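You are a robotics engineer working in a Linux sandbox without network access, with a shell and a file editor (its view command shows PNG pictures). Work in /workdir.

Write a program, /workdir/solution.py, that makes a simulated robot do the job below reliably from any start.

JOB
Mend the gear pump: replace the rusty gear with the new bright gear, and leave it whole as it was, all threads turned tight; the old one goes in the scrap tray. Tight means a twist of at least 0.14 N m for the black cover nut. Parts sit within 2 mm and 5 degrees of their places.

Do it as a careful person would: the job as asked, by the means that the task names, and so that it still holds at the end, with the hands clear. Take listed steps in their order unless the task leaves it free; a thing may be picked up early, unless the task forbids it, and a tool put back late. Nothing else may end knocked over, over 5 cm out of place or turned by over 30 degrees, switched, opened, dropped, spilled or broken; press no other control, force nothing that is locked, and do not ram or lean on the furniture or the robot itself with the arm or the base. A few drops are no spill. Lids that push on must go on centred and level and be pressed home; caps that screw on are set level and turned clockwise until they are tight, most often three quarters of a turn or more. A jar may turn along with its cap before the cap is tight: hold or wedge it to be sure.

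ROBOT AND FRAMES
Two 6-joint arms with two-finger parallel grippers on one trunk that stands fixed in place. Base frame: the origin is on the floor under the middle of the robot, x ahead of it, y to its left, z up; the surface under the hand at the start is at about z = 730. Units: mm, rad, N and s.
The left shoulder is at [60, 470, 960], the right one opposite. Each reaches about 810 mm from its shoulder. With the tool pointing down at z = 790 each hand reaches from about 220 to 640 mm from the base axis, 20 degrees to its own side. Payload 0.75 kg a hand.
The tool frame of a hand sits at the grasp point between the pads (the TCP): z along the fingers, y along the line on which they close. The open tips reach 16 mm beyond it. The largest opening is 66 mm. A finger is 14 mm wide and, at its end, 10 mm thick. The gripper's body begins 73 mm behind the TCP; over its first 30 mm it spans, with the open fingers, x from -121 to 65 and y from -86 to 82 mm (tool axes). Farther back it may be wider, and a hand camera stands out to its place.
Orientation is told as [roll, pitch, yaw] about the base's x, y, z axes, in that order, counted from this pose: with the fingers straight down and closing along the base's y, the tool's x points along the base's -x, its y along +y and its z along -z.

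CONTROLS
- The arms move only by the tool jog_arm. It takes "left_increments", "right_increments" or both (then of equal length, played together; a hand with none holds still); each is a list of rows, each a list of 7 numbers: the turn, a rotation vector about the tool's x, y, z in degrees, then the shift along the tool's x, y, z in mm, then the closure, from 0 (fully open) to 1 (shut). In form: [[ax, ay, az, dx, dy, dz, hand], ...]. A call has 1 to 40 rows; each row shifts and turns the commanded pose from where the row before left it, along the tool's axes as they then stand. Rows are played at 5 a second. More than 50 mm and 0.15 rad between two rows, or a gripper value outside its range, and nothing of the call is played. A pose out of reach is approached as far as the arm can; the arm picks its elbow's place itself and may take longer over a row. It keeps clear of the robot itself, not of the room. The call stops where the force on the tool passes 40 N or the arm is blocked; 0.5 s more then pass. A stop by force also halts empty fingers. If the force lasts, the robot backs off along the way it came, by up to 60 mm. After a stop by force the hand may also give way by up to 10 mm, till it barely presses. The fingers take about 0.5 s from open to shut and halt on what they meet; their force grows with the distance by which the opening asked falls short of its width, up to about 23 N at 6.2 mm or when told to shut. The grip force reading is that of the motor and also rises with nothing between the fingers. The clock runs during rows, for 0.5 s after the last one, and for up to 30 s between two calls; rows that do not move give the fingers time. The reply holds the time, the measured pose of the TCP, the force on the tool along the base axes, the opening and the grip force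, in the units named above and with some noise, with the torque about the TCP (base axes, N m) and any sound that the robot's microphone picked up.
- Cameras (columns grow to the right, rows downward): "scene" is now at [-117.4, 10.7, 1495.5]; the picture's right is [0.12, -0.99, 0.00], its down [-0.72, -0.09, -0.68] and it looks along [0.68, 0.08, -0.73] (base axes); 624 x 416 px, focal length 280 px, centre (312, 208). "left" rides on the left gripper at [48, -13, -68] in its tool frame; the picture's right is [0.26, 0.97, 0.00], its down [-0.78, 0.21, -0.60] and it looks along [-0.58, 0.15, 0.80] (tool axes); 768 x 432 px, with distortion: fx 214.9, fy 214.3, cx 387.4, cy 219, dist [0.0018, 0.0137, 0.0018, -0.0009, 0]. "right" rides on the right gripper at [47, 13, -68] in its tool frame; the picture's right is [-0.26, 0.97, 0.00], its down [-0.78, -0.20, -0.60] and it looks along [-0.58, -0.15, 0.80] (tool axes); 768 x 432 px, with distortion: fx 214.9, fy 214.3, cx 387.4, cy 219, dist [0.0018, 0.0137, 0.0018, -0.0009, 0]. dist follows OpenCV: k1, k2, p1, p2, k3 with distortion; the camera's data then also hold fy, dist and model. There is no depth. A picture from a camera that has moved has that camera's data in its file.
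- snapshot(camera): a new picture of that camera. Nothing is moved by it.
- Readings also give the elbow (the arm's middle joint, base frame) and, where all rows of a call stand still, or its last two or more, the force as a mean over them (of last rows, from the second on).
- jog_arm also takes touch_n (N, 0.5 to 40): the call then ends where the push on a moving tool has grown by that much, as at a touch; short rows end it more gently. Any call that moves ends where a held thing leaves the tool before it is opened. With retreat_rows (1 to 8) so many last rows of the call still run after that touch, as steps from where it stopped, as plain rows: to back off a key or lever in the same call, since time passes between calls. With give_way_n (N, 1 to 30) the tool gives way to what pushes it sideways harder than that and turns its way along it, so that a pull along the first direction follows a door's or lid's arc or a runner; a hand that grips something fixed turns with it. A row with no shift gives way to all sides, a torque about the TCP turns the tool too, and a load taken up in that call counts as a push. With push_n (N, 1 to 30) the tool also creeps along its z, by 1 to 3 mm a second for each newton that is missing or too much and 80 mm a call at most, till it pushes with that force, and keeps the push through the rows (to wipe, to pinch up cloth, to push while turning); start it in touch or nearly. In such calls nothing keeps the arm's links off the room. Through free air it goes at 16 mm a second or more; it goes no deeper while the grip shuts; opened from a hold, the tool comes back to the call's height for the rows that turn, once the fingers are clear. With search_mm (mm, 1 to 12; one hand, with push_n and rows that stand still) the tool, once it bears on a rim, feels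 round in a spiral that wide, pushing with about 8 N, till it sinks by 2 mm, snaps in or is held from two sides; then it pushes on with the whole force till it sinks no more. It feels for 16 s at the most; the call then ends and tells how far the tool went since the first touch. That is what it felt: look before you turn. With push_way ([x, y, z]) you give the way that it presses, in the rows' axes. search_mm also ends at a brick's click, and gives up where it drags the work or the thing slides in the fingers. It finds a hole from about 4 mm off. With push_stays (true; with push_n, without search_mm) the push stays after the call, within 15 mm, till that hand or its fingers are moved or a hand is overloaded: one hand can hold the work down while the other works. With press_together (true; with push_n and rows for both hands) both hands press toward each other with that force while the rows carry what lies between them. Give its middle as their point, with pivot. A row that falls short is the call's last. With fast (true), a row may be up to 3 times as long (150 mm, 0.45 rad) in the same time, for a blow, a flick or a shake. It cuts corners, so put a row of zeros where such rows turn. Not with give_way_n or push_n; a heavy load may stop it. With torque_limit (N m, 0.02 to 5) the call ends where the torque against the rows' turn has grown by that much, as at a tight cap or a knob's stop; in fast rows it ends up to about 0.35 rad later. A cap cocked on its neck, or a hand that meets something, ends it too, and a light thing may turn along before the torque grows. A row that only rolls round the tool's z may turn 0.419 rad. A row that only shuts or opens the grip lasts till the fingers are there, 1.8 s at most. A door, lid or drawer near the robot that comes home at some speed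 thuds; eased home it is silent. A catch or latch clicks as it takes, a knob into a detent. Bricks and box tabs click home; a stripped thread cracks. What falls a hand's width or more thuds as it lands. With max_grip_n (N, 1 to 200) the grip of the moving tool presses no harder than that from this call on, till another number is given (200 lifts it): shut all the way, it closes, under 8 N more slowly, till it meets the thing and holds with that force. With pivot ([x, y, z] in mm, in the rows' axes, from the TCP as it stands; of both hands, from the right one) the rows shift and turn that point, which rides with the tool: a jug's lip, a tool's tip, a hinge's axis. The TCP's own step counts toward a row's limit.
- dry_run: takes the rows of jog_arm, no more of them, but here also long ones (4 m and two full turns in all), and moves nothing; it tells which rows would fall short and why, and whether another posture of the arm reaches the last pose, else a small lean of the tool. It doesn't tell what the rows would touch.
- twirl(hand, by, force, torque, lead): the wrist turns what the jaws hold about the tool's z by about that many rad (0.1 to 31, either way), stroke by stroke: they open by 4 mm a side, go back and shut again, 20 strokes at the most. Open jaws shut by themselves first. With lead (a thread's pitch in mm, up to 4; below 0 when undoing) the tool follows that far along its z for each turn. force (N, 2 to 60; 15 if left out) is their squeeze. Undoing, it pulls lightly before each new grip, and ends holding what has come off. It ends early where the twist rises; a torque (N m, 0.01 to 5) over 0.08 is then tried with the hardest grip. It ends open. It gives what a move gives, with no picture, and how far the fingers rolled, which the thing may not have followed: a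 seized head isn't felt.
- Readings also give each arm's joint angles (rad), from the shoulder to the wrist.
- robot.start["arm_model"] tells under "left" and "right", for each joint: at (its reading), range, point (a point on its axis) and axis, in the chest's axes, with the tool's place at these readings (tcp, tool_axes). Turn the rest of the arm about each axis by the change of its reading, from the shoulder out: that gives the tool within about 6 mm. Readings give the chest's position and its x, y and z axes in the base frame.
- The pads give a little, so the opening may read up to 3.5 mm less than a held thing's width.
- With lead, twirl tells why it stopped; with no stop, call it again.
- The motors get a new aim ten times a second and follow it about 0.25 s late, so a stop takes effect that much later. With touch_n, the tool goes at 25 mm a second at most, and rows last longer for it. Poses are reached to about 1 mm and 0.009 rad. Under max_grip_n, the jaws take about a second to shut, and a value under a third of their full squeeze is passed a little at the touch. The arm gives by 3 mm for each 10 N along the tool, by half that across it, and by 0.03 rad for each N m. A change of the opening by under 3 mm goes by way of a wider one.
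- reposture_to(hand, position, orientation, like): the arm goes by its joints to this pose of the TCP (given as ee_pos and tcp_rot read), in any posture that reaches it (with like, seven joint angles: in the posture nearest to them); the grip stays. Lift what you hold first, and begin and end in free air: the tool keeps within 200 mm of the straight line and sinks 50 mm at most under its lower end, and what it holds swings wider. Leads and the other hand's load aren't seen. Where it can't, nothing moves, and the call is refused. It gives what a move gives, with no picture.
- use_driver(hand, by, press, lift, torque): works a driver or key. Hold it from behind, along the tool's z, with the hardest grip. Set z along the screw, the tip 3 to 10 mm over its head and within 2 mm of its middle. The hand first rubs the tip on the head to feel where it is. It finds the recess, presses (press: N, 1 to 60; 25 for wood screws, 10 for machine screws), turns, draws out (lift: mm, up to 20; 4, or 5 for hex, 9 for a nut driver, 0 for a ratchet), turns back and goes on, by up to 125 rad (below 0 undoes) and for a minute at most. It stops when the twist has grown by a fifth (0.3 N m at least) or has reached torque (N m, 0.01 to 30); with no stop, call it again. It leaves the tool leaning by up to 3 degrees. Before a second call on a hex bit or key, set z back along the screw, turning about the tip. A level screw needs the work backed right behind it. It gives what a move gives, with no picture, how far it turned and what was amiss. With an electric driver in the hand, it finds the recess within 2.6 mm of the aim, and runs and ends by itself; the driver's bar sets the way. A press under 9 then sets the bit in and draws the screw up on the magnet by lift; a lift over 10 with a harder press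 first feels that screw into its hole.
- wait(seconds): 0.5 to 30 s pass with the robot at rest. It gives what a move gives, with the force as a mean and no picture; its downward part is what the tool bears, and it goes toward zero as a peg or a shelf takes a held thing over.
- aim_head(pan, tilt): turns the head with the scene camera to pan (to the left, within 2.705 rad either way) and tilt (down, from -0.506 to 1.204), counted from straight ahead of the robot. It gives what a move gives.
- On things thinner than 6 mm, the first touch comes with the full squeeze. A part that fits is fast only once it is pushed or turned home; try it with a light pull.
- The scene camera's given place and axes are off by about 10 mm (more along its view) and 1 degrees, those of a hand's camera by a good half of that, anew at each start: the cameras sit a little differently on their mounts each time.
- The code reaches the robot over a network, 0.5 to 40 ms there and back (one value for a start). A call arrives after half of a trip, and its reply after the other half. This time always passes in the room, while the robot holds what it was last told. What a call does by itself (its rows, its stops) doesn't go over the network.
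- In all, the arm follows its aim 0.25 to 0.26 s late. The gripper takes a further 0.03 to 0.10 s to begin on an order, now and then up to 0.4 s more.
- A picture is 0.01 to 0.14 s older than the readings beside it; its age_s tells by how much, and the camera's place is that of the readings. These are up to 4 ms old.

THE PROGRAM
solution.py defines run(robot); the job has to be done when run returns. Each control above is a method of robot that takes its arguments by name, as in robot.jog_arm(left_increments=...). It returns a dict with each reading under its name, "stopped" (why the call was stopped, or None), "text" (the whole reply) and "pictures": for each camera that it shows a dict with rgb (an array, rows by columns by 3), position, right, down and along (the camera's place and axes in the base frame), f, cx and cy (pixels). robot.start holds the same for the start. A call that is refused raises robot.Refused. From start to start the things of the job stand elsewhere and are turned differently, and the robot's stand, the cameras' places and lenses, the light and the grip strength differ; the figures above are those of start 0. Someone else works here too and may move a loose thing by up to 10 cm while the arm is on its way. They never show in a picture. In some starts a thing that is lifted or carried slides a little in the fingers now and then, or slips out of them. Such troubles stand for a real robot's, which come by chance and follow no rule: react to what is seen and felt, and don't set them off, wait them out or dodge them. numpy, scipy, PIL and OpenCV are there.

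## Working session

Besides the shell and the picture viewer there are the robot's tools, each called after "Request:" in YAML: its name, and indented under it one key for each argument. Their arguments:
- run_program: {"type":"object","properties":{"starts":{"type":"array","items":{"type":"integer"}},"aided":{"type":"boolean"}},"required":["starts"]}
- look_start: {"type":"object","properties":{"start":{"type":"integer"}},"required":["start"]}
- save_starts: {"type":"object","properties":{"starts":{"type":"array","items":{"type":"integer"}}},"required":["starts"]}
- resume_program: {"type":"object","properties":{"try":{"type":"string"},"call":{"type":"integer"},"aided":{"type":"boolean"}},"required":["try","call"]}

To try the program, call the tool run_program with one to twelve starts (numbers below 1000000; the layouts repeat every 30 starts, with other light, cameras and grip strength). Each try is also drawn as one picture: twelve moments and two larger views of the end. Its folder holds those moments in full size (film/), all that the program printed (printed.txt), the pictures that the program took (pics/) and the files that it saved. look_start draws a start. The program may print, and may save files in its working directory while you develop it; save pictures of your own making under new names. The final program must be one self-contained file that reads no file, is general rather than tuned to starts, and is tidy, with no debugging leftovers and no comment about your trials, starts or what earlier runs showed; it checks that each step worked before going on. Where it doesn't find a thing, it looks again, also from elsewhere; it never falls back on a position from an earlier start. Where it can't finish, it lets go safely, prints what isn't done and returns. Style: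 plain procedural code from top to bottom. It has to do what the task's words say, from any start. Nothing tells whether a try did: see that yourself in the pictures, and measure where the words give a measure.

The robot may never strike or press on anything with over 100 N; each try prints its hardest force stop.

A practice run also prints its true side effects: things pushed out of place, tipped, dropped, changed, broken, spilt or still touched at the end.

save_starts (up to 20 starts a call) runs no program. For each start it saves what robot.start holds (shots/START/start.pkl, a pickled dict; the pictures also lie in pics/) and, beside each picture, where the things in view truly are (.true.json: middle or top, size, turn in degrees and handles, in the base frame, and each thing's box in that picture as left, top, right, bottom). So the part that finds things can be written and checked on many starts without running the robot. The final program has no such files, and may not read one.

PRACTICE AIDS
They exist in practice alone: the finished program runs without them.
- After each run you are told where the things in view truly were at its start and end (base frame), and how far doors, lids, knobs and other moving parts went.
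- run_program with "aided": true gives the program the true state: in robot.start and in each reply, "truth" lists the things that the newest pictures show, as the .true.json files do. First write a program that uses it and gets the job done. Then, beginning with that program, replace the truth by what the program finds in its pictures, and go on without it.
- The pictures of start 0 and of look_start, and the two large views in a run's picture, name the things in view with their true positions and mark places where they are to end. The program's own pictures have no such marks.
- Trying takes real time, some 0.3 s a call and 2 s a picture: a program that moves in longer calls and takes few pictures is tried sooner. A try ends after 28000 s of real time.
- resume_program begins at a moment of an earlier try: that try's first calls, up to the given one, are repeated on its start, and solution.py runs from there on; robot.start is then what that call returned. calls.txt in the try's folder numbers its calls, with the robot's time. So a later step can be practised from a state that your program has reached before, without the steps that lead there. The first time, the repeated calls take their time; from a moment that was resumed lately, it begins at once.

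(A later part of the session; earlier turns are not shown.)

```bash
cd /workdir && ls && ls src dev runs && wc -l src/* dev/*.py && cat src/a_base.py
```

```text
dev
pics
runs
shots
solution.py
src
start0
dev:
build.py
e1.py
e10.py
e2.py
e3.py
e4.py
e5.py
e6.py
e7.py
e8.py
e9.py
fing.py
fing2.py
hook.py
kin.py
lib0.py
mont.py
pump1.py
pump2.py
rl.py
vis.py

runs:
002_start1
004_start0
005_start0
006_start0
006_start1
006_start2
007_start0
008_start0
008_start1
009_start0
009_start1
010_start0
011_start0
012_start0
013_start0
014_start0
015_start0

src:
a_base.py
b_see.py
c_task.py
  325 src/a_base.py
  341 src/b_see.py
   41 src/c_task.py
    8 dev/build.py
   19 dev/e1.py
   45 dev/e10.py
   20 dev/e2.py
   13 dev/e3.py
   15 dev/e4.py
   14 dev/e5.py
   15 dev/e6.py
    7 dev/e7.py
   13 dev/e8.py
   18 dev/e9.py
   25 dev/fing.py
   77 dev/fing2.py
   42 dev/hook.py
   46 dev/kin.py
   42 dev/lib0.py
   20 dev/mont.py
   64 dev/pump1.py
   32 dev/pump2.py
   42 dev/rl.py
   86 dev/vis.py
 1370 total
"""Swap the rusty gear of the gear pump for the bright one."""
import cv2
import numpy as np
from numpy.linalg import inv, norm
from scipy.ndimage import gaussian_filter1d
from scipy.spatial.transform import Rotation as Rot

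JOINTS = [0, 1, 3, 4, 5, 6]
OPENING = 66.0
SHAKE = np.array([0.4, 2.5, 2.0, 0.2, 0.3, 0.2])    # what it costs to turn each joint back
DOWN = np.diag([-1.0, 1.0, -1.0])

LINK = {}
WORLD = {}
HAND = {'left': {}, 'right': {}}


class Trouble(Exception):
    pass


# ---------------------------------------------------------------- geometry

def frame(place=(0, 0, 0), axes=np.eye(3)):
    m = np.eye(4)
    m[:3, :3], m[:3, 3] = axes, place
    return m


def turn(vector):
    return cv2.Rodrigues(np.asarray(vector, float))[0]


def flat(x, y, z=0.0, yaw=0.0):
    return frame((x, y, z), turn((0, 0, yaw)))


def nudge(six):
    return frame(six[:3], turn(six[3:]))


def six_of(m):
    return np.r_[m[:3, 3], Rot.from_matrix(m[:3, :3]).as_rotvec()]


def put(m, points):
    return np.asarray(points, float) @ m[:3, :3].T + m[:3, 3]


def yaw_of(m):
    return np.arctan2(-m[0, 1], m[1, 1])


def wrap(angle, period=2 * np.pi):
    return (angle + period / 2) % period - period / 2


def gap(goal, now):
    """Shift and turn, in base axes, that take one pose to another."""
    return np.r_[goal[:3, 3] - now[:3, 3], Rot.from_matrix(goal[:3, :3] @ now[:3, :3].T).as_rotvec()]


def shifted(m, by):
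    return frame(by) @ m


def robust_fit(misses, guess, spread, rounds=5):
    """Parameters near zero, within about their spread, that make the misses small; far ones count less."""
    x = np.array(guess, float)
    for _ in range(rounds):
        miss = misses(x)
        slopes = np.array([misses(x + d) - miss for d in np.diag(spread * 1e-4)]).T * 1e4
        weight = 1 / (1 + miss ** 2 / 4)
        x -= spread * np.linalg.solve(slopes.T @ (slopes * weight[:, None]) + np.eye(len(x)),
                                      slopes.T @ (weight * miss) + x / spread)
    return x


def hand_pose(place, yaw):
    return frame(place, turn((0, 0, yaw)) @ DOWN)


# ---------------------------------------------------------------- arms

def call(name, **args):
    reply = getattr(LINK['robot'], name)(**args)
    note(reply)
    return reply


def note(reply):
    for h, hand in HAND.items():
        if h + '_joint angles' in reply:
            hand['q'] = np.array(reply[h + '_joint angles'])[JOINTS]
            hand['width'] = reply[h + '_grip_width']
            hand['squeeze'] = reply[h + '_grasp_force']
            hand['force'] = np.array(reply[h + '_ft_force'])
            hand['torque'] = np.array(reply[h + '_wrist_torque'])


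def set_up(robot):
    LINK['robot'] = robot
    WORLD.clear()
    start = robot.start
    chest = frame(start['chest position'], np.array(start['chest axes']).T)
    note(start)
    for h, hand in HAND.items():
        model = start['arm_model'][h]
        axes = np.array(model['axis'])[JOINTS] @ chest[:3, :3].T
        hand.update(at=np.array(model['at'])[JOINTS], range=np.array(model['range'])[JOINTS],
                    points=put(chest, np.array(model['point'])[JOINTS]), axes=axes / norm(axes, axis=1)[:, None],
                    rest=chest @ frame(model['tcp'], Rot.from_matrix(np.array(model['tool_axes']).T).as_matrix()),
                    offsets=np.zeros(6), fix=np.eye(4), way=np.zeros(6), stuck=0, closure=0.0, views=[])
        hand['aim'] = hand['q'].copy()


def forward(h, q, slopes=False):
    hand, m, axes, points = HAND[h], np.eye(4), [], []
    for axis, point, angle in zip(hand['axes'], hand['points'], q - hand['at']):
        axes.append(m[:3, :3] @ axis)
        points.append(put(m, point))
        r = turn(axis * angle)
        m = m @ frame(point - r @ point, r)
    m = m @ hand['rest']
    if slopes:
        return m, np.vstack([np.cross(axes, m[:3, 3] - np.array(points)).T, np.array(axes).T])
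    return m


def tool(h):
    """Where the hand truly is."""
    hand = HAND[h]
    return hand['fix'] @ forward(h, hand['q'] + hand['offsets'])


def joints_for(h, pose, near):
    """Joint readings at which the hand is truly at this pose, or None. The wrist's roll may be past its stop."""
    hand = HAND[h]
    goal, q = inv(hand['fix']) @ pose, near + hand['offsets']
    for _ in range(40):
        now, slopes = forward(h, q, True)
        step = np.linalg.lstsq(slopes, gap(goal, now), rcond=None)[0]
        q = q + step * min(1.0, 0.25 / (abs(step).max() + 1e-12))
        if abs(step).max() < 1e-5:
            q = q - hand['offsets']
            inside = (q > hand['range'][:, 0] + 0.03) & (q < hand['range'][:, 1] - 0.03)
            return q if inside[:5].all() else None
    return None


def dead_band(h, q):
    """Middle and half width of the range by which a motor's aim can differ from its joint at rest."""
    out = norm(forward(h, q)[:2, 3] - HAND[h]['points'][0, :2])
    return np.array([0, -3.2e-5 * out, 0.002, 0, -0.003, 0]), np.array([0.003, 0.004 + 3.5e-5 * out, 0.008, 0.0015, 0.003, 0.003])


def rows_through(h, aims):
    hand = HAND[h]
    rows, marks, before = [], [], hand['aim']
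    for aim in aims:
        whole = six_of(inv(forward(h, before)) @ forward(h, aim))
        parts = int(max(norm(whole[:3]) / 44, norm(whole[3:]) / 0.135, abs(aim - before).max() / 0.5)) + 1
        for mark in np.linspace(before, aim, parts + 1)[1:]:
            step = six_of(inv(forward(h, marks[-1] if marks else before)) @ forward(h, mark))
            rows.append([float(v) for v in (*np.degrees(step[3:]), *step[:3], hand['closure'])])
            marks.append(mark)
        before = aim
    return rows, marks


def send(h, rows, aim, **options):
    hand = HAND[h]
    stopped = call('jog_arm', **{h + '_increments': rows}, **options)['stopped']
    if stopped:
        hand['aim'], hand['way'] = hand['q'].copy(), np.zeros(6)
    else:
        hand['aim'] = aim
    return stopped


def play(h, aims, width=None, rest=1, **options):
    """Send the motors through these joint aims. Gives the reason if the move was stopped."""
    hand = HAND[h]
    if width is not None:
        hand['closure'] = float(np.clip(1 - width / OPENING, 0, 1))
    rows, marks = rows_through(h, list(aims) + [aims[-1] if len(aims) else hand['aim']] * rest)
    for k in range(0, len(rows), 40):
        stopped = send(h, rows[k:k + 40], marks[k:k + 40][-1], **options)
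        if stopped:
            return stopped
    return None


def recall_aim(h, sliding, trust):
    """A joint that slides freely sits at the edge of its dead band, which tells where its aim really is."""
    hand = HAND[h]
    middle, half = dead_band(h, hand['q'])
    hand['aim'] = hand['aim'] + trust * sliding * (hand['q'] + middle + hand['way'] * half - hand['aim'])


def plan(h, poses, step):
    now, path = tool(h), [HAND[h]['q']]
    for pose in poses:
        whole = gap(pose, now)
        parts = int(max(norm(whole[:3]) / step, norm(whole[3:]) / min(0.12, step * 0.006))) + 1
        for k in range(1, parts + 1):
            part = whole * k / parts
            path.append(joints_for(h, frame(now[:3, 3] + part[:3], turn(part[3:]) @ now[:3, :3]), path[-1]))
            if path[-1] is None:
                raise Trouble('the %s hand cannot reach %s' % (h, pose[:3, 3].round()))
        unwind = np.clip(wrap(path[-1][5]), -3.0, 3.0) - path[-1][5] if abs(path[-1][5]) > 3.15 else 0.0
        for k in range(parts):
            path[k - parts] = path[k - parts] + np.r_[np.zeros(5), unwind * (k + 1) / parts]
            path[k - parts][5] = np.clip(path[k - parts][5], -3.0, 3.0)
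        now = pose
    return path[1:]


def glide(h, *poses, step=30.0, free=True, **options):
    """Move in straight lines through true poses, leading each joint by its dead band."""
    hand = HAND[h]
    q, aim, way, run, aims = hand['q'], hand['aim'], hand['way'], np.zeros(6), []
    for goal in plan(h, poses, step):
        middle, half = dead_band(h, goal)
        moves = abs(goal - q) > 0.0012
        sign = np.where(moves, np.sign(goal - q), way)
        run = np.where(sign == way, run, 0) + abs(goal - q) * moves
        way, q = sign, np.where(moves, goal, q)
        aim = np.where(moves, goal + middle + way * half, aim)
        aims.append(aim)
    hand['way'], hand['stuck'] = way, 0
    stopped = play(h, aims, rest=2, **options)
    if free and not stopped:
        recall_aim(h, run > 0.03, 0.7)
    return stopped


def trim(h, error, allowed):
    """One small step against an error. Turning a joint back shakes the whole hand, so it is done only where it pays."""
    hand = HAND[h]
    slopes = forward(h, hand['q'] + hand['offsets'], True)[1] / allowed[:, None]
    best = None
    for used in (np.arange(1, 64)[:, None] >> np.arange(6)) % 2 == 1:
        step = np.zeros(6)
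        step[used] = np.linalg.lstsq(slopes[:, used], error / allowed, rcond=None)[0]
        cost = norm(slopes @ step - error / allowed) ** 2 + (used * (0.05 + SHAKE * (step * hand['way'] <= 0))).sum()
        if best is None or cost < best[0]:
            best = cost, used, step
    _, used, step = best
    way = np.where(used, np.sign(step), hand['way'])
    extra = np.where(way == hand['way'], 0.2 * hand['stuck'], 0.75 * abs(way - hand['way'])) * way * dead_band(h, hand['q'])[1]
    before, hand['way'] = hand['q'], way
    stopped = play(h, [hand['aim'] + used * (0.85 * step + extra)])
    hand['stuck'] = used & (hand['q'] == before) & (abs(step) > 0.001)
    if not stopped:
        recall_aim(h, (hand['q'] - before) * way > 0.003, 0.3)
    return stopped


def settle(h, pose, across=0.5, along=3.0, tilt=0.015, tries=10):
    allowed = np.array([across, across, along, tilt, tilt, tilt])
    for _ in range(tries):
        error = gap(pose, tool(h))
        if abs(error / allowed).max() < 1:
            return True
        if trim(h, error, allowed):
            return False
    return abs(gap(pose, tool(h)) / allowed).max() < 1


def sink(h, pose, step=3.0, press=5.0, across=0.5, tilt=0.008):
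    """Go down to a pose step by step, keeping over it. Tells whether something was met on the way."""
    hand, allowed = HAND[h], np.array([across, across, 1.0, tilt, tilt, tilt])
    free, stalls = hand['force'][2], 0
    for _ in range(int((tool(h)[2, 3] - pose[2, 3]) / step) + 14):
        before, error = tool(h)[2, 3], gap(pose, tool(h))
        if error[2] > -0.8:
            return False
        error[2] = max(error[2], -step)
        if trim(h, error, allowed):
            return True
        stalls = stalls + 1 if before - tool(h)[2, 3] < 0.3 * -error[2] else 0
        if hand['force'][2] > free + press and before - tool(h)[2, 3] < 0.8 * -error[2] or stalls > 5:
            return True
        if hand['force'][2] < free + 3 and not stalls:
            free = (free + hand['force'][2]) / 2
    return True


def resting_aim(h, pose=None, push=0.0):
    """An aim that leaves the joints slack at a pose, or draws them gently towards it; push is in mm, downward."""
    hand = HAND[h]
    middle, half = dead_band(h, hand['q'])
    goal = hand['q'] if pose is None else joints_for(h, pose, hand['q'])
    if goal is None:
        goal = hand['q']
    draw = np.clip((goal - hand['q']) * (0.5, 3, 0.7, 0.3, 0.3, 0), -0.7 * half, 0.7 * half)
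    draw[1] -= push / forward(h, hand['q'], True)[1][2, 1]
    hand['way'], hand['stuck'] = np.zeros(6), 0
    return goal + middle + draw


def jaws(h, width, rest=3, **options):
    play(h, [], width=width, rest=rest, **options)
    return HAND[h]['width']


def wrist_sense(h):
    return -np.sign(HAND[h]['axes'][5] @ HAND[h]['rest'][:3, 2])


def roll(h, angle, width=None, aim=None, pace=0.4, **options):
    """Set the jaws and the aim, then turn the wrist alone, counter-clockwise as seen from above."""
    hand, rows = HAND[h], []
    if width is not None:
        hand['closure'] = float(1 - width / OPENING)
        rows = [[0, 0, 0, 0, 0, 0, hand['closure']]] * 2
    if aim is not None:
        rows = rows + rows_through(h, [aim])[0]
    count = int(abs(angle) / pace) + 1
    rows = rows + [[0, 0, float(-np.degrees(angle) / count), 0, 0, 0, hand['closure']]] * count
    hand['way'] = np.r_[hand['way'][:5], np.sign(angle) * wrist_sense(h)]
    aim = (hand['aim'] if aim is None else aim) + np.r_[np.zeros(5), angle * wrist_sense(h)]
    return send(h, rows + [[0, 0, 0, 0, 0, 0, hand['closure']]], aim, **options)
```

```bash
cd /workdir && cat src/b_see.py
```

```text
# ---------------------------------------------------------------- pictures

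def snap(camera):
    picture = call('snapshot', camera=camera)['pictures'][camera]
    return dict(picture, image=np.asarray(picture['rgb'], np.float32))


def project(picture, points):
    depth = np.maximum(points[..., 2], 1e-3)
    x, y = points[..., 0] / depth, points[..., 1] / depth
    k1, k2, p1, p2, k3 = picture.get('dist', np.zeros(5))
    r2 = np.minimum(x * x + y * y, 9)
    s = 1 + r2 * (k1 + r2 * (k2 + r2 * k3))
    return np.stack([picture['f'] * (x * s + 2 * p1 * x * y + p2 * (r2 + 2 * x * x)) + picture['cx'],
                     picture.get('fy', picture['f']) * (y * s + p1 * (r2 + 2 * y * y) + 2 * p2 * x * y) + picture['cy']], -1)


def sample(image, pixels):
    spots = pixels.reshape(-1, 2).astype(np.float32)
    count = len(spots)
    spots = np.vstack([spots, np.zeros((1000 - count % 1000, 2), np.float32)]).reshape(-1, 1000, 2)
    values = cv2.remap(image, spots[..., 0], spots[..., 1], cv2.INTER_LINEAR, borderMode=cv2.BORDER_REPLICATE)
    return values.reshape((-1,) + image.shape[2:])[:count].reshape(pixels.shape[:-1] + image.shape[2:])


def clear_of(mask, pixels, border=5):
    ok = ((pixels > border) & (pixels < np.array(mask.shape[::-1]) - border - 1)).all(-1)
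    index = pixels.round().astype(int) * ok[..., None]
    return ok & (mask[index[..., 1], index[..., 0]] == 0)


def blot(mask, picture, points):
    """Mark the outline of a convex thing, given in the camera's axes."""
    points = points[points[:, 2] > 0.25 * np.hypot(points[:, 0], points[:, 1])]
    if len(points) > 2:
        cv2.fillConvexPoly(mask, cv2.convexHull(project(picture, points).round().astype(np.int32)), 1)


def plan_view(picture, view, centre, half, scale):
    """The picture laid on the level plane through a point: rows run along x, columns along y."""
    ticks = np.arange(-half, half + scale / 2, scale)
    grid = np.stack(np.meshgrid(ticks, ticks, [0.0], indexing='ij'), -1)[:, :, 0] + centre
    points = put(view, grid)
    pixels = project(picture, points)
    seen = (points[..., 2] > 0.3 * norm(points[..., :2], axis=-1)) & clear_of(picture['hidden'], pixels, 2)
    return sample(picture['image'], pixels), seen, grid


def soft(x):
    return 1 / (1 + np.exp(-np.clip(x, -30, 30)))


def yellowness(c):
    return (np.minimum(c[..., 0], 1.3 * c[..., 1]) - c[..., 2]) / (c[..., 0] + 12)


def gold(c):
    return soft((yellowness(c) - 0.5) / 0.04)


def blue(c):
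    return soft(((c[..., 2] - c[..., 0]) / (c[..., 2] + 12) - 0.35) / 0.05)


def brighter(a, b, ratio, spread):
    return soft((a.sum(-1) / (b.sum(-1) + 10) - ratio) / spread)


EDGES = {
    'gold': lambda inner, outer: gold(inner) * (1 - gold(outer)),
    'blue': lambda inner, outer: blue(inner) * (1 - blue(outer)),
    'dark': lambda inner, outer: brighter(outer, inner, 1.35, 0.08),
    'label': lambda inner, outer: 2 * soft((np.minimum(yellowness(inner), yellowness(outer)) - 0.35) / 0.04),
    'plate': lambda inner, outer: (soft((outer[..., 0] / (inner[..., 0] + 3) - 1.25) / 0.08)
                                   * (1 - gold(outer)) * (1 - blue(inner)) * (1 - blue(outer))),
}


def rounded_box(half_x, half_y, radius, step=3.5):
    """Points round a rectangle with round corners, and their outward normals."""
    points, normals = [], []
    for k, (corner, side) in enumerate(zip(((1, 1), (-1, 1), (-1, -1), (1, -1)), ((0, 1), (-1, 0), (0, -1), (1, 0)))):
        angles = (k + (np.arange(6 if radius else 0) + 0.5) / 6) * np.pi / 2
        normals.append(np.c_[np.cos(angles), np.sin(angles)])
        points.append(np.multiply(corner, (half_x - radius, half_y - radius)) + radius * normals[-1])
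        length = (half_y if k % 2 else half_x) - max(radius, 1.5)
        along = np.linspace(-length, length, int(2 * length / step) + 2)
        points.append(np.multiply(side, (half_x, half_y)) + np.outer(along, (-side[1], side[0])))
        normals.append(np.tile(side, (len(along), 1)))
    return np.vstack(points), np.vstack(normals)


def circle(radius, centre=(0, 0), count=16):
    angles = np.arange(count) * 2 * np.pi / count
    normals = np.c_[np.cos(angles), np.sin(angles)]
    return np.asarray(centre)[:2] + radius * normals, normals


def prism(shape, low, high):
    points = shape[0]
    return np.vstack([np.c_[points, np.full(len(points), z)] for z in (low, high)])


def silhouette(shape, low, high, eye):
    """Outline of an upright prism seen from above: points, tangents and outward directions."""
    points, normals = shape
    near = ((eye[:2] - points) * normals).sum(1) > 0
    return (np.c_[points, np.where(near, low, high)], np.c_[-normals[:, 1], normals[:, 0], np.zeros(len(points))],
            np.c_[normals, np.where(near, -1, 1) * (high > low)])


def edge_pixels(picture, view, points, tangents, outward):
    pixels = project(picture, put(view, points))
    along = project(picture, put(view, points + 0.05 * tangents)) - pixels
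    normals = np.c_[along[:, 1], -along[:, 0]] / (norm(along, axis=1)[:, None] + 1e-12)
    out = project(picture, put(view, points + 0.05 * outward)) - pixels
    return pixels, normals * np.where((normals * out).sum(1) < 0, -1, 1)[:, None]


def find_edges(image, pixels, normals, reach, kind):
    steps = np.arange(-reach - 3, reach + 3.01, 0.5)
    across = np.c_[-normals[:, 1], normals[:, 0]]
    lines = pixels[:, None] + steps[None, :, None] * normals[:, None]
    profile = sum(sample(image, lines + k * across[:, None]) for k in (-1, 0, 1)) / 3
    slope = 2 * norm(gaussian_filter1d(profile, 1.4, order=1, axis=1), axis=2)
    middle = slope[:, 6:-6]
    score = ((middle >= slope[:, 5:-7]) & (middle > slope[:, 7:-5])) * np.minimum(middle, 12)
    score = score * EDGES[kind](profile[:, 1:-11], profile[:, 11:-1]) * np.exp(-0.5 * (steps[6:-6] / reach) ** 2)
    best, each = score.argmax(1), np.arange(len(pixels))
    a, b, c = (slope[each, best + k] for k in (5, 6, 7))
    offset = steps[best + 6] + 0.5 * np.clip(0.5 * (a - c) / np.minimum(a - 2 * b + c, -1e-6), -1, 1)
    return pixels + offset[:, None] * normals, score[each, best] > 1.5


def fit_edges(picture, view, model, spread, reaches):
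    """Refine a thing's pose in the camera. Gives the pose, its information matrix and the share of edges met."""
    first, tiny = view, np.array([0.01, 0.01, 0.01, 1e-4, 1e-4, 1e-4])
    for reach in reaches:
        found = []
        for kind, lines, mask in model(view):
            pixels, normals = edge_pixels(picture, view, *lines)
            edges, ok = find_edges(picture['image'], pixels, normals, reach, kind)
            seen = clear_of(mask, pixels) & (put(view, lines[0])[:, 2] > 15)
            found.append((lines[0][seen], edges[seen], normals[seen], (ok & clear_of(picture['hidden'], edges))[seen]))
        points, edges, normals, ok = (np.concatenate(part) for part in zip(*found))
        scale = max(0.4, reach / 5)
        for _ in range(4):
            miss = [((project(picture, put(view @ nudge(d), points)) - edges) * normals).sum(1)
                    for d in (np.zeros(6), *np.diag(tiny))]
            slopes = (np.array(miss[1:]) - miss[0]).T / tiny
            weight = ok / (scale ** 2 + miss[0] ** 2)
            info = slopes.T @ (slopes * weight[:, None])
            pull = slopes.T @ (weight * miss[0]) + six_of(inv(first) @ view) / spread ** 2
            view = view @ nudge(-np.linalg.solve(info + np.diag(1 / spread ** 2), pull))
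    met = ok & (abs(miss[0]) < 0.8)
    picture['met'] = (points, edges, met)
    return view, info, met.sum() / max(len(met), 20)


# ---------------------------------------------------------------- the hands' cameras

def finger_lines(width):
    """The three edges of each finger that the hand's camera sees, in the tool's axes."""
    for side in (-1, 1):
        inner = side * (width / 2 - 0.06)
        yield (8.5, inner + side * 2.08, 15.8), (0.201, side * 0.433, -1), np.arange(2, 34, 1.5), (1, side, 1)
        yield (8.5, inner, 15.8), (-1, 0, 0), np.linspace(2, 7.8, 8), (0, -0.3 * side, 1)
        yield (-1.3, inner, 15.8), (-0.363, side * 0.101, -1), np.arange(3, 44, 2.0), (-1, -side, 0)


def finger_edges(width):
    parts = [(start + np.outer(steps, way), np.tile(way, (len(steps), 1)), np.tile(out, (len(steps), 1)))
             for start, way, steps, out in finger_lines(width)]
    return [np.vstack(part) for part in zip(*parts)]


def hide_fingers(h, picture):
    mask = np.zeros(picture['image'].shape[:2], np.uint8)
    lines, steps = list(finger_lines(HAND[h]['width'])), np.arange(0, 75, 3.0)
    for side, outer, inner in ((-1, lines[0], lines[2]), (1, lines[3], lines[5])):
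        points = np.vstack([start + np.outer(steps, way) for start, way, _, _ in (outer, inner)])
        points = put(inv(HAND[h]['mount']), points)
        pixels = project(picture, points[points[:, 2] > 0.3 * norm(points[:, :2], axis=1)])
        pixels = np.vstack([pixels, pixels[0] + (300 * side, 400), pixels[0] + (500 * side, 60)])
        cv2.fillConvexPoly(mask, cv2.convexHull(pixels.round().astype(np.int32)), 1)
    picture['hidden'] = cv2.dilate(mask, np.ones((7, 7), np.uint8))


def hand_picture(h):
    picture = snap(h)
    hide_fingers(h, picture)
    return picture


def locate_camera(h, shots):
    """Find where the camera sits on the hand from pictures of the fingers at known openings."""
    side = 1 if h == 'left' else -1
    axes = Rot.from_matrix([[0.256 * side, -0.776, -0.577], [0.967, 0.205 * side, 0.153 * side], [0, -0.597, 0.803]])
    usual = frame((46.4, -12.5 * side, -67.6), axes.as_matrix())
    best = np.zeros(3)
    for step, count in ((2.4, 8), (0.8, 3)):
        ticks = np.arange(-count, count + 1) * step
        trials, score = best + np.stack(np.meshgrid(ticks, ticks, ticks), -1).reshape(-1, 3), 0
        for picture, width in shots:
            grey = cv2.GaussianBlur(np.log(picture['image'].mean(2) + 10), (0, 0), 1.5)
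            lines = [part[::2] for part in finger_edges(width)]
            normals = edge_pixels(picture, inv(usual), *lines)[1] * (2 + step)
            pixels = project(picture, (lines[0][None] - (usual[:3, 3] + trials)[:, None]) @ usual[:3, :3])
            score = score + np.clip(sample(grey, pixels + normals) - sample(grey, pixels - normals), -0.3, 0.7).mean(1)
        best = trials[score.argmax()]
    guess = np.r_[best, 0, 0, 0]

    def mount(x):
        return frame(usual[:3, 3] + x[:3], turn(x[3:]) @ usual[:3, :3])

    for reach in (5, 3, 2):
        found = []
        for picture, width in shots:
            lines = finger_edges(width)
            pixels, normals = edge_pixels(picture, inv(mount(guess)), *lines)
            found.append((picture, lines[0], normals, *find_edges(picture['image'], pixels, normals, reach, 'dark')))

        def misses(x):
            return np.concatenate([((project(picture, put(inv(mount(x)), points)) - edges) * normals).sum(1)[ok]
                                   for picture, points, normals, edges, ok in found]) / 0.25

        guess = robust_fit(misses, guess, np.array([8, 8, 8, 0.005, 0.005, 0.005]))
    HAND[h]['mount'] = HAND[h]['finger mount'] = mount(guess)
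    return (abs(misses(guess)) < 3).sum() / sum(len(part[1]) for part in found)


# ---------------------------------------------------------------- the pump
# Its frame lies in the top face of the body, under the middle of the cover, with y towards the single stud.

TABLE = -47.3
HOUSING_TOP = 28.1
COVER_TOP = 43.7
NUT_HEIGHT = 11.0
STUDS = np.array([(0.0, 45.5), (-17.5, -43.5), (17.5, -43.5)])
OUTLINE = rounded_box(28.85, 55.5, 13)
PLATE = rounded_box(49.8, 84.9, 0, 4.5)
LABEL = rounded_box(10.05, 25.15, 0)


def moved(shape, by):
    return shape[0] + by, shape[1]


def pump_model(picture):
    on = WORLD['on pump']

    def model(view):
        eye, parts = inv(view)[:3, 3], []
        posts = picture['hidden'].copy()
        for stud in STUDS:
            blot(posts, picture, put(view, prism(circle(8.5, stud), COVER_TOP, COVER_TOP + 12)))
        block = posts.copy()
        blot(block, picture, put(view, prism(rounded_box(30.5, 57, 13), TABLE + 8, COVER_TOP)))
        parts.append(('plate', silhouette(moved(PLATE, (-0.15, -0.4)), TABLE, TABLE + 8, eye), block))
        if 'housing' in on:
            lines = silhouette(OUTLINE, 0, HOUSING_TOP, eye)
            parts.append(('blue', [part[lines[0][:, 2] == 0] for part in lines], posts))
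        if 'cover' in on:
            parts.append(('gold', silhouette(OUTLINE, HOUSING_TOP, COVER_TOP, eye), posts))
            parts.append(('label', silhouette(moved(LABEL, (0.1, 1.45)), COVER_TOP, COVER_TOP, eye), posts))
        return parts
    return model


def camera(h):
    return tool(h) @ HAND[h]['mount']


def find_cover(picture, view, centre, half):
    """Middle and direction of the gold patch that has the cover's size, or None."""
    colours, seen, grid = plan_view(picture, view, centre, half, 2.0)
    mask = cv2.morphologyEx(((gold(colours) > 0.5) & seen).astype(np.uint8), cv2.MORPH_OPEN, np.ones((3, 3)))
    best = None
    for contour in cv2.findContours(mask, cv2.RETR_EXTERNAL, cv2.CHAIN_APPROX_NONE)[0]:
        points = grid[contour[:, 0, 1], contour[:, 0, 0], :2].astype(np.float32)
        middle, size, angle = cv2.minAreaRect(points)
        misfit = abs(max(size) - 113) + abs(min(size) - 63)
        if misfit < 50 and cv2.contourArea(points) > 3000 and (best is None or misfit < best[0]):
            best = misfit, flat(*middle, centre[2], wrap(np.radians(angle) + (size[0] > size[1]) * np.pi / 2, np.pi))


def calibrate(h):
    """Fit the arm's joint offsets, the camera's seat and the pump's place to all views of the pump so far."""
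    hand, first = HAND[h], WORLD['pump']
    views = hand['views'][:8] + hand['views'][8:][-16:]
    own = h == 'left'

    def pump(x):
        return flat(*(WORLD['pump guess'] + x[12:16])) if own else first

    def misses(x):
        mount = nudge(x[6:12]) @ hand['finger mount']
        parts = [whiten @ six_of(inv(pump(x)) @ forward(h, q + x[:6]) @ mount @ view) for q, view, whiten in views]
        return np.concatenate(parts)

    spread = np.r_[[0.05] * 6, 0.5, 0.3, 0.7, 0.004, 0.004, 0.004, 30, 30, 1.5, 0.1]
    guess = np.r_[hand['offsets'], six_of(hand['mount'] @ inv(hand['finger mount'])),
                  six_of(first)[[0, 1, 2, 5]] - WORLD['pump guess']]
    x = robust_fit(misses, guess, spread, 12 if len(views) < 4 else 3)
    hand['offsets'], hand['mount'] = x[:6], nudge(x[6:12]) @ hand['finger mount']
    hand['fix'], WORLD['pump'] = np.eye(4), pump(x)


def look_at_pump(h, rough=False, learn=False):
    """Take a picture and correct the hand's pose by where the pump is seen."""
    hand, picture = HAND[h], hand_picture(h)
    expected = view = inv(camera(h)) @ WORLD['pump']
    if rough:
        cover = find_cover(picture, view, np.array([0, 0, COVER_TOP]), 130)
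        if cover is None:
            return None
        view = fit_edges(picture, view @ cover @ flat(0, 0, -COVER_TOP), lambda v: pump_model(picture)(v)[1:3],
                         np.array([10, 10, 10, 0.06, 0.06, 0.06]), (15, 10, 6, 4, 3))[0]
    if learn:
        view, info, share = fit_edges(picture, view, pump_model(picture), np.array([3, 3, 3, 0.02, 0.02, 0.02]), (7, 4, 2, 2))
    else:
        view, info, share = fit_edges(picture, view, pump_model(picture), np.array([0.6, 0.6, 0.6, 0.003, 0.003, 0.003]), (3, 2, 2))
    picture['share'] = share
    if share < 0.4:
        return None
    lever = inv(WORLD['pump']) @ tool(h)
    swing = np.eye(6)
    swing[:3, 3:] = np.cross(lever[:3, 3] + (0, 0, 60), np.eye(3)).T
    wobble = swing @ np.diag(np.array([0.3, 0.3, 0.5, 0.002, 0.002, 0.002]) ** 2) @ swing.T
    blur = 4 * inv(info + np.diag(1 / np.array([30, 30, 30, 0.3, 0.3, 0.3]) ** 2))
    if learn:
        hand['views'].append((hand['q'], view, inv(np.linalg.cholesky(blur + wobble))))
        calibrate(h)
    hand['fix'] = np.eye(4)
    seen = six_of(inv(WORLD['pump']) @ camera(h) @ view)
    hand['fix'] = WORLD['pump'] @ inv(nudge(2 * wobble @ np.linalg.solve(2 * wobble + blur, seen))) @ inv(WORLD['pump'])
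    picture['view'], picture['seen'] = inv(camera(h)) @ WORLD['pump'], seen
    return picture
```

```bash
cd /workdir && cat src/c_task.py && cat dev/e10.py && cat dev/hook.py && cat dev/build.py && cat dev/rl.py
```

```text
# ---------------------------------------------------------------- getting ready

def scene_picture():
    picture = snap('scene')
    picture['hidden'] = np.zeros(picture['image'].shape[:2], np.uint8)
    axes = Rot.from_matrix(np.c_[picture['right'], picture['down'], picture['along']]).as_matrix()
    picture['view'] = inv(frame(picture['position'], axes))
    return picture


def on_pump(x, y, z, yaw=0.0):
    """An upright pose of the hand, in the pump's frame."""
    return WORLD['pump'] @ hand_pose((x, y, z), yaw)


def learn_camera(h):
    shots = []
    for width in (14, 40, OPENING):
        jaws(h, width, rest=4)
        shots.append((snap(h), HAND[h]['width']))
    return locate_camera(h, shots)


def get_ready():
    glide('left', hand_pose((300, 260, 960), 0), step=40)
    glide('right', hand_pose((300, -260, 960), 0), step=40)
    picture = scene_picture()
    cover = find_cover(picture, picture['view'], np.array([450, 50, 821.0]), 260)
    WORLD['pump'] = cover @ flat(0, 0, -COVER_TOP)
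    WORLD['pump guess'] = six_of(WORLD['pump'])[[0, 1, 2, 5]]
    WORLD['on pump'] = {'housing', 'cover'}
    #D say('scene pump', six_of(WORLD['pump']))
    glide('left', hand_pose((300, 220, 900), 0))
    share = learn_camera('left')
    #D say('fingers', share, HAND['left']['mount'][:3, 3])
    for k, spot in enumerate([(-35, 0, 140, 0), (-60, 60, 110, -0.8), (-5, 60, 105, -1.57), (-70, 10, 90, 0), (-10, 30, 90, 0.2), (-25, -20, 100, 0.8), (0, -30, 95, 1.57), (0, -20, 90, -0.4)]):
        glide('left', on_pump(*spot))
        picture = look_at_pump('left', rough=k < 3, learn=True)
        #D say('view', picture and picture['share'], picture and picture['seen'] * [1, 1, 1, 57, 57, 57], np.degrees(HAND['left']['offsets']), six_of(WORLD['pump']))

def comes_up(h):
    hand=HAND[h]; z0=tool(h)[2,3]; aim=hand['aim']; slope=forward(h,hand['q'],True)[1][2,1]
    for k in range(1,9):
        play(h,[aim+np.eye(6)[1]*4*k/slope]); say('  pull',k,hand['width'],rel(),hand['force'])
        if hand['force'][2]<-8: break
        if tool(h)[2,3]>z0+3:
            hand['way']=np.array([0,-1,0,0,0,0.]); recall_aim(h,hand['way']!=0,1); return True
    play(h,[aim]); return False
def undo(k):
    h='left'; stud=STUDS[k]; z=COVER_TOP+18.5
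    goal=on_pump(*stud,z+35,0); glide(h,goal,width=24)
    yaw=-np.pi/3*np.floor((HAND[h]['q'][5]+2.95)/(np.pi/3))
    roll(h,yaw); glide(h,on_pump(*stud,z+12,yaw),step=12); say('yaw',yaw,HAND[h]['q'],rel())
    met=sink(h,on_pump(*stud,z,yaw)); say('sunk',met,rel())
    first=min(np.radians(300),2.92-HAND[h]['q'][5]); total=0
    def goal(): return on_pump(*stud,z+0.8*total/2/np.pi,yaw_of(inv(WORLD['pump'])@tool(h)))
    for i in range(10):
        a=first if i==0 else np.radians(300); total+=a
        roll(h,a,0,resting_aim(h,goal())); say('turned',np.degrees(total),HAND[h]['width'],rel(),HAND[h]['force'])
        if total>np.radians(1700) and comes_up(h): break
        roll(h,-np.radians(300),22,resting_aim(h,goal())); say('back',rel(),HAND[h]['force'])
        settle(h,goal(),across=1.2,along=4,tilt=.03,tries=3)
    hand_picture(h)
    glide(h,shifted(tool(h),(0,0,30)))
def park(x,y,z,yaw,width):
    h='left'
    glide(h,on_pump(x,y,max(rel()[2],90),yaw),on_pump(x,y,z+12,yaw)); say('over',rel()); hand_picture(h)
    met=sink(h,on_pump(x,y,z-8,yaw),across=1,press=4); say('park',met,rel(),HAND[h]['force'])
    play(h,[resting_aim(h)]); say('relaxed',rel(),HAND[h]['force'])
    jaws(h,width); hand_picture(h); glide(h,shifted(tool(h),(0,0,40)),step=15); hand_picture(h); say(truth('nut','gold','blue'))
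    glide(h,on_pump(x,y,110,yaw))
def main(robot):
    set_up(robot)
    get_ready()
    mark('ready')
    h='left'
    for k in range(3):
        undo(k); mark('off%d'%k)
        park(-165+40*k,90,TABLE+19,0,22); mark('nut%d'%k)
    glide(h,on_pump(0,-3,110,-np.pi/2),on_pump(0,-3,75,-np.pi/2),width=66); p=look_at_pump(h); say(rel(),p and p['seen']*U)
    met=sink(h,on_pump(0,-3,HOUSING_TOP+18,-np.pi/2)); say(met,rel()); hand_picture(h)
    play(h,[resting_aim(h)]); say(jaws(h,0),rel()); hand_picture(h); mark('cover')
    for i in range(5):
        glide(h,on_pump(0,-3,HOUSING_TOP+18+8*(i+1),-np.pi/2),step=4,free=False); say('lift',HAND[h]['width'],rel(),HAND[h]['force'],truth('gold','blue')); hand_picture(h)
    mark('end')

# ---- development hook
import pickle, zlib, base64, traceback, time as _time, copy
np.set_printoptions(precision=2, suppress=True, linewidth=200)
LOG = []; COUNT = [0]; NOTES = []
_call = call
def call(name, **args):
    reply = _call(name, **args); COUNT[0] += 1
    r = {k: v for k, v in reply.items() if k != 'pictures'}
    if reply.get('pictures'):
        r['pictures'] = {c: {k: (cv2.imencode('.png', np.asarray(v))[1] if k == 'rgb' else v) for k, v in p.items()} for c, p in reply['pictures'].items()}
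    LOG.append(dict(n=COUNT[0], name=name, args=args, reply=r, stack=[f.name for f in traceback.extract_stack()[-8:-1]],
                    state=pickle.dumps(({h: {k: v for k, v in d.items() if k != 'views'} for h, d in HAND.items()}, WORLD)) if name == 'snapshot' else None,
                    aim={h: HAND[h].get('aim') for h in HAND}, tool={h: tool(h) for h in HAND}))
    return reply
def say(*a):
    NOTES.append('%d: ' % COUNT[0] + ' '.join(str(np.round(x, 2)) if isinstance(x, (float, np.floating)) else str(x) for x in a))
def mark(name):
    pickle.dump((HAND, WORLD, COUNT[0]), open('mark_%s.pkl' % name, 'wb')); say('MARK', name)
def restore(robot, blob):
    hands, world, COUNT[0] = pickle.loads(zlib.decompress(base64.b64decode(blob)))
    LINK['robot'] = robot; WORLD.clear(); WORLD.update(world)
    for h in HAND: HAND[h].clear(); HAND[h].update(hands[h])
    note(robot.start)
def run(robot):
    t0 = _time.process_time()
    try:
        if RESUME: restore(robot, RESUME)
        main(robot)
    except Exception:
        say(traceback.format_exc()); print(traceback.format_exc()[-600:])
    finally:
        pickle.dump(LOG, open('log.pkl', 'wb')); open('notes.txt', 'w').write('\n'.join(NOTES) + '\n')
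        print('calls', COUNT[0], 'cpu', round(_time.process_time() - t0))
U=np.array([1,1,1,57.3,57.3,57.3])
def rel(h='left'):
    m=inv(WORLD['pump'])@tool(h); return np.r_[m[:3,3],np.degrees(Rot.from_matrix(m[:3,:3]@DOWN).as_rotvec())]
def truth(*names):
    for e in LOG[::-1]:
        if e['reply'].get('truth'):
            t=e['reply']['truth']; t=t['things'] if isinstance(t,dict) else t
            return [(x['name'],x.get('centre'),x.get('yaw'),x.get('tilt')) for x in t if any(n in x['name'] for n in names)]
import sys,glob,zlib,base64,pickle,re
# usage: build.py experiment.py [mark.pkl]
src=''.join(open(f).read() for f in sorted(glob.glob('/workdir/src/*.py')))
src=re.sub(r'#D ','',src).replace('def run(robot)','def job(robot)')
blob=None
if len(sys.argv)>2:
    raw=open(sys.argv[2],'rb').read(); blob=base64.b64encode(zlib.compress(raw)).decode(); print('resume at call',pickle.loads(raw)[2])
open('/workdir/solution.py','w').write(src+open('/workdir/dev/hook.py').read()+'\n'+open(sys.argv[1]).read()+'\nRESUME = %r\n'%blob)
import sys,pickle,numpy as np,cv2,glob,os,re,types
np.set_printoptions(precision=2,suppress=True,linewidth=220)
def lib():
    src=''.join(open(f).read() for f in sorted(glob.glob('/workdir/src/*.py')))
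    m=types.ModuleType('S'); m.say=print; m.mark=lambda n:None; exec(compile(re.sub(r'#D ','',src),'lib','exec'),m.__dict__); open('/tmp/lib.py','w').write(src); return m
def folder(r): return r if os.path.isdir(str(r)) else sorted(glob.glob('/workdir/runs/%s*'%r))[0]
def load(r): return pickle.load(open(folder(r)+'/log.pkl','rb'))
def pic(S,e):
    hands,world=pickle.loads(e['state'])
    for h in hands: S.HAND[h].clear(); S.HAND[h].update(hands[h],views=[])
    S.WORLD.clear(); S.WORLD.update(world)
    c=e['args']['camera']; p=dict(e['reply']['pictures'][c]); p['rgb']=cv2.imdecode(p['rgb'],1); p['image']=p['rgb'].astype(np.float32)
    if c!='scene' and 'mount' in S.HAND[c]: S.hide_fingers(c,p)
    return p
def draw(S,p,view,sc=1.5,crop=(130,0,640,330)):
    l,t,r,b=crop; im=cv2.resize(p['rgb'][t:b,l:r,::-1].copy(),None,fx=sc,fy=sc,interpolation=cv2.INTER_CUBIC)
    f=lambda u:tuple((((u-[l,t]+.5)*sc-.5)*8).round().astype(int).tolist())
    if 'met' in p:
        P,E,ok=p['met']; U=S.project(p,S.put(view,P))
        for u,e,o in zip(U,E,ok):
            cv2.circle(im,f(u),8,(0,255,0) if o else (0,0,255),-1,cv2.LINE_AA,3)
            if not o: cv2.line(im,f(u),f(e),(255,0,255),1,cv2.LINE_AA,3)
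    return im
def sheet(ims,c,out='/tmp/a.png',labels=None):
    h=max(i.shape[0] for i in ims); w=max(i.shape[1] for i in ims)
    ims=[cv2.copyMakeBorder(np.ascontiguousarray(i),0,h-i.shape[0],0,w-i.shape[1],cv2.BORDER_CONSTANT) for i in ims]
    for i,l in zip(ims,labels or []): cv2.putText(i,str(l),(2,14),0,.5,(0,255,255),1)
    ims+=[ims[0]*0]*(-len(ims)%c); cv2.imwrite(out,np.vstack([np.hstack(ims[i:i+c]) for i in range(0,len(ims),c)]))
if __name__=='__main__':
    L=load(sys.argv[1]); a,b=int(sys.argv[2]),int(sys.argv[3]); h=sys.argv[4] if len(sys.argv)>4 else 'left'; mode=sys.argv[5] if len(sys.argv)>5 else 'c'
    S=lib(); pq=None
    for e in L:
        r=e['reply']
        if h+'_joint angles' not in r:
            if a<=e['n']<=b: print(e['n'],'snap',e['args']['camera'])
            continue
        q=np.array(r[h+'_joint angles'])[[0,1,3,4,5,6]]
        if a<=e['n']<=b:
            rows=e['args'].get(h+'_increments',[]); opt={k:v for k,v in e['args'].items() if 'increments' not in k}
            if mode=='j': print(e['n'],e['stack'][-3:-1],len(rows),'q',q,'dq',np.round((q-(pq if pq is not None else q))*1000),'lag before',np.round((e['aim'][h]-(pq if pq is not None else q))*1000))
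            else: print(e['n'],e['name'][:5],e['stack'][-2],len(rows),'P',e['tool'][h][:3,3].round(1),np.degrees(S.Rot.from_matrix(e['tool'][h][:3,:3]@S.DOWN).as_rotvec()).round(1),'F',r[h+'_ft_force'],'T',r[h+'_wrist_torque'],'w',r[h+'_grip_width'],r[h+'_grasp_force'],opt or '',r['stopped'] or '',[l for l in r['text'].split('\n') if not re.match('(time|left|right|chest|head|truth)',l)] or '')
        pq=q
```

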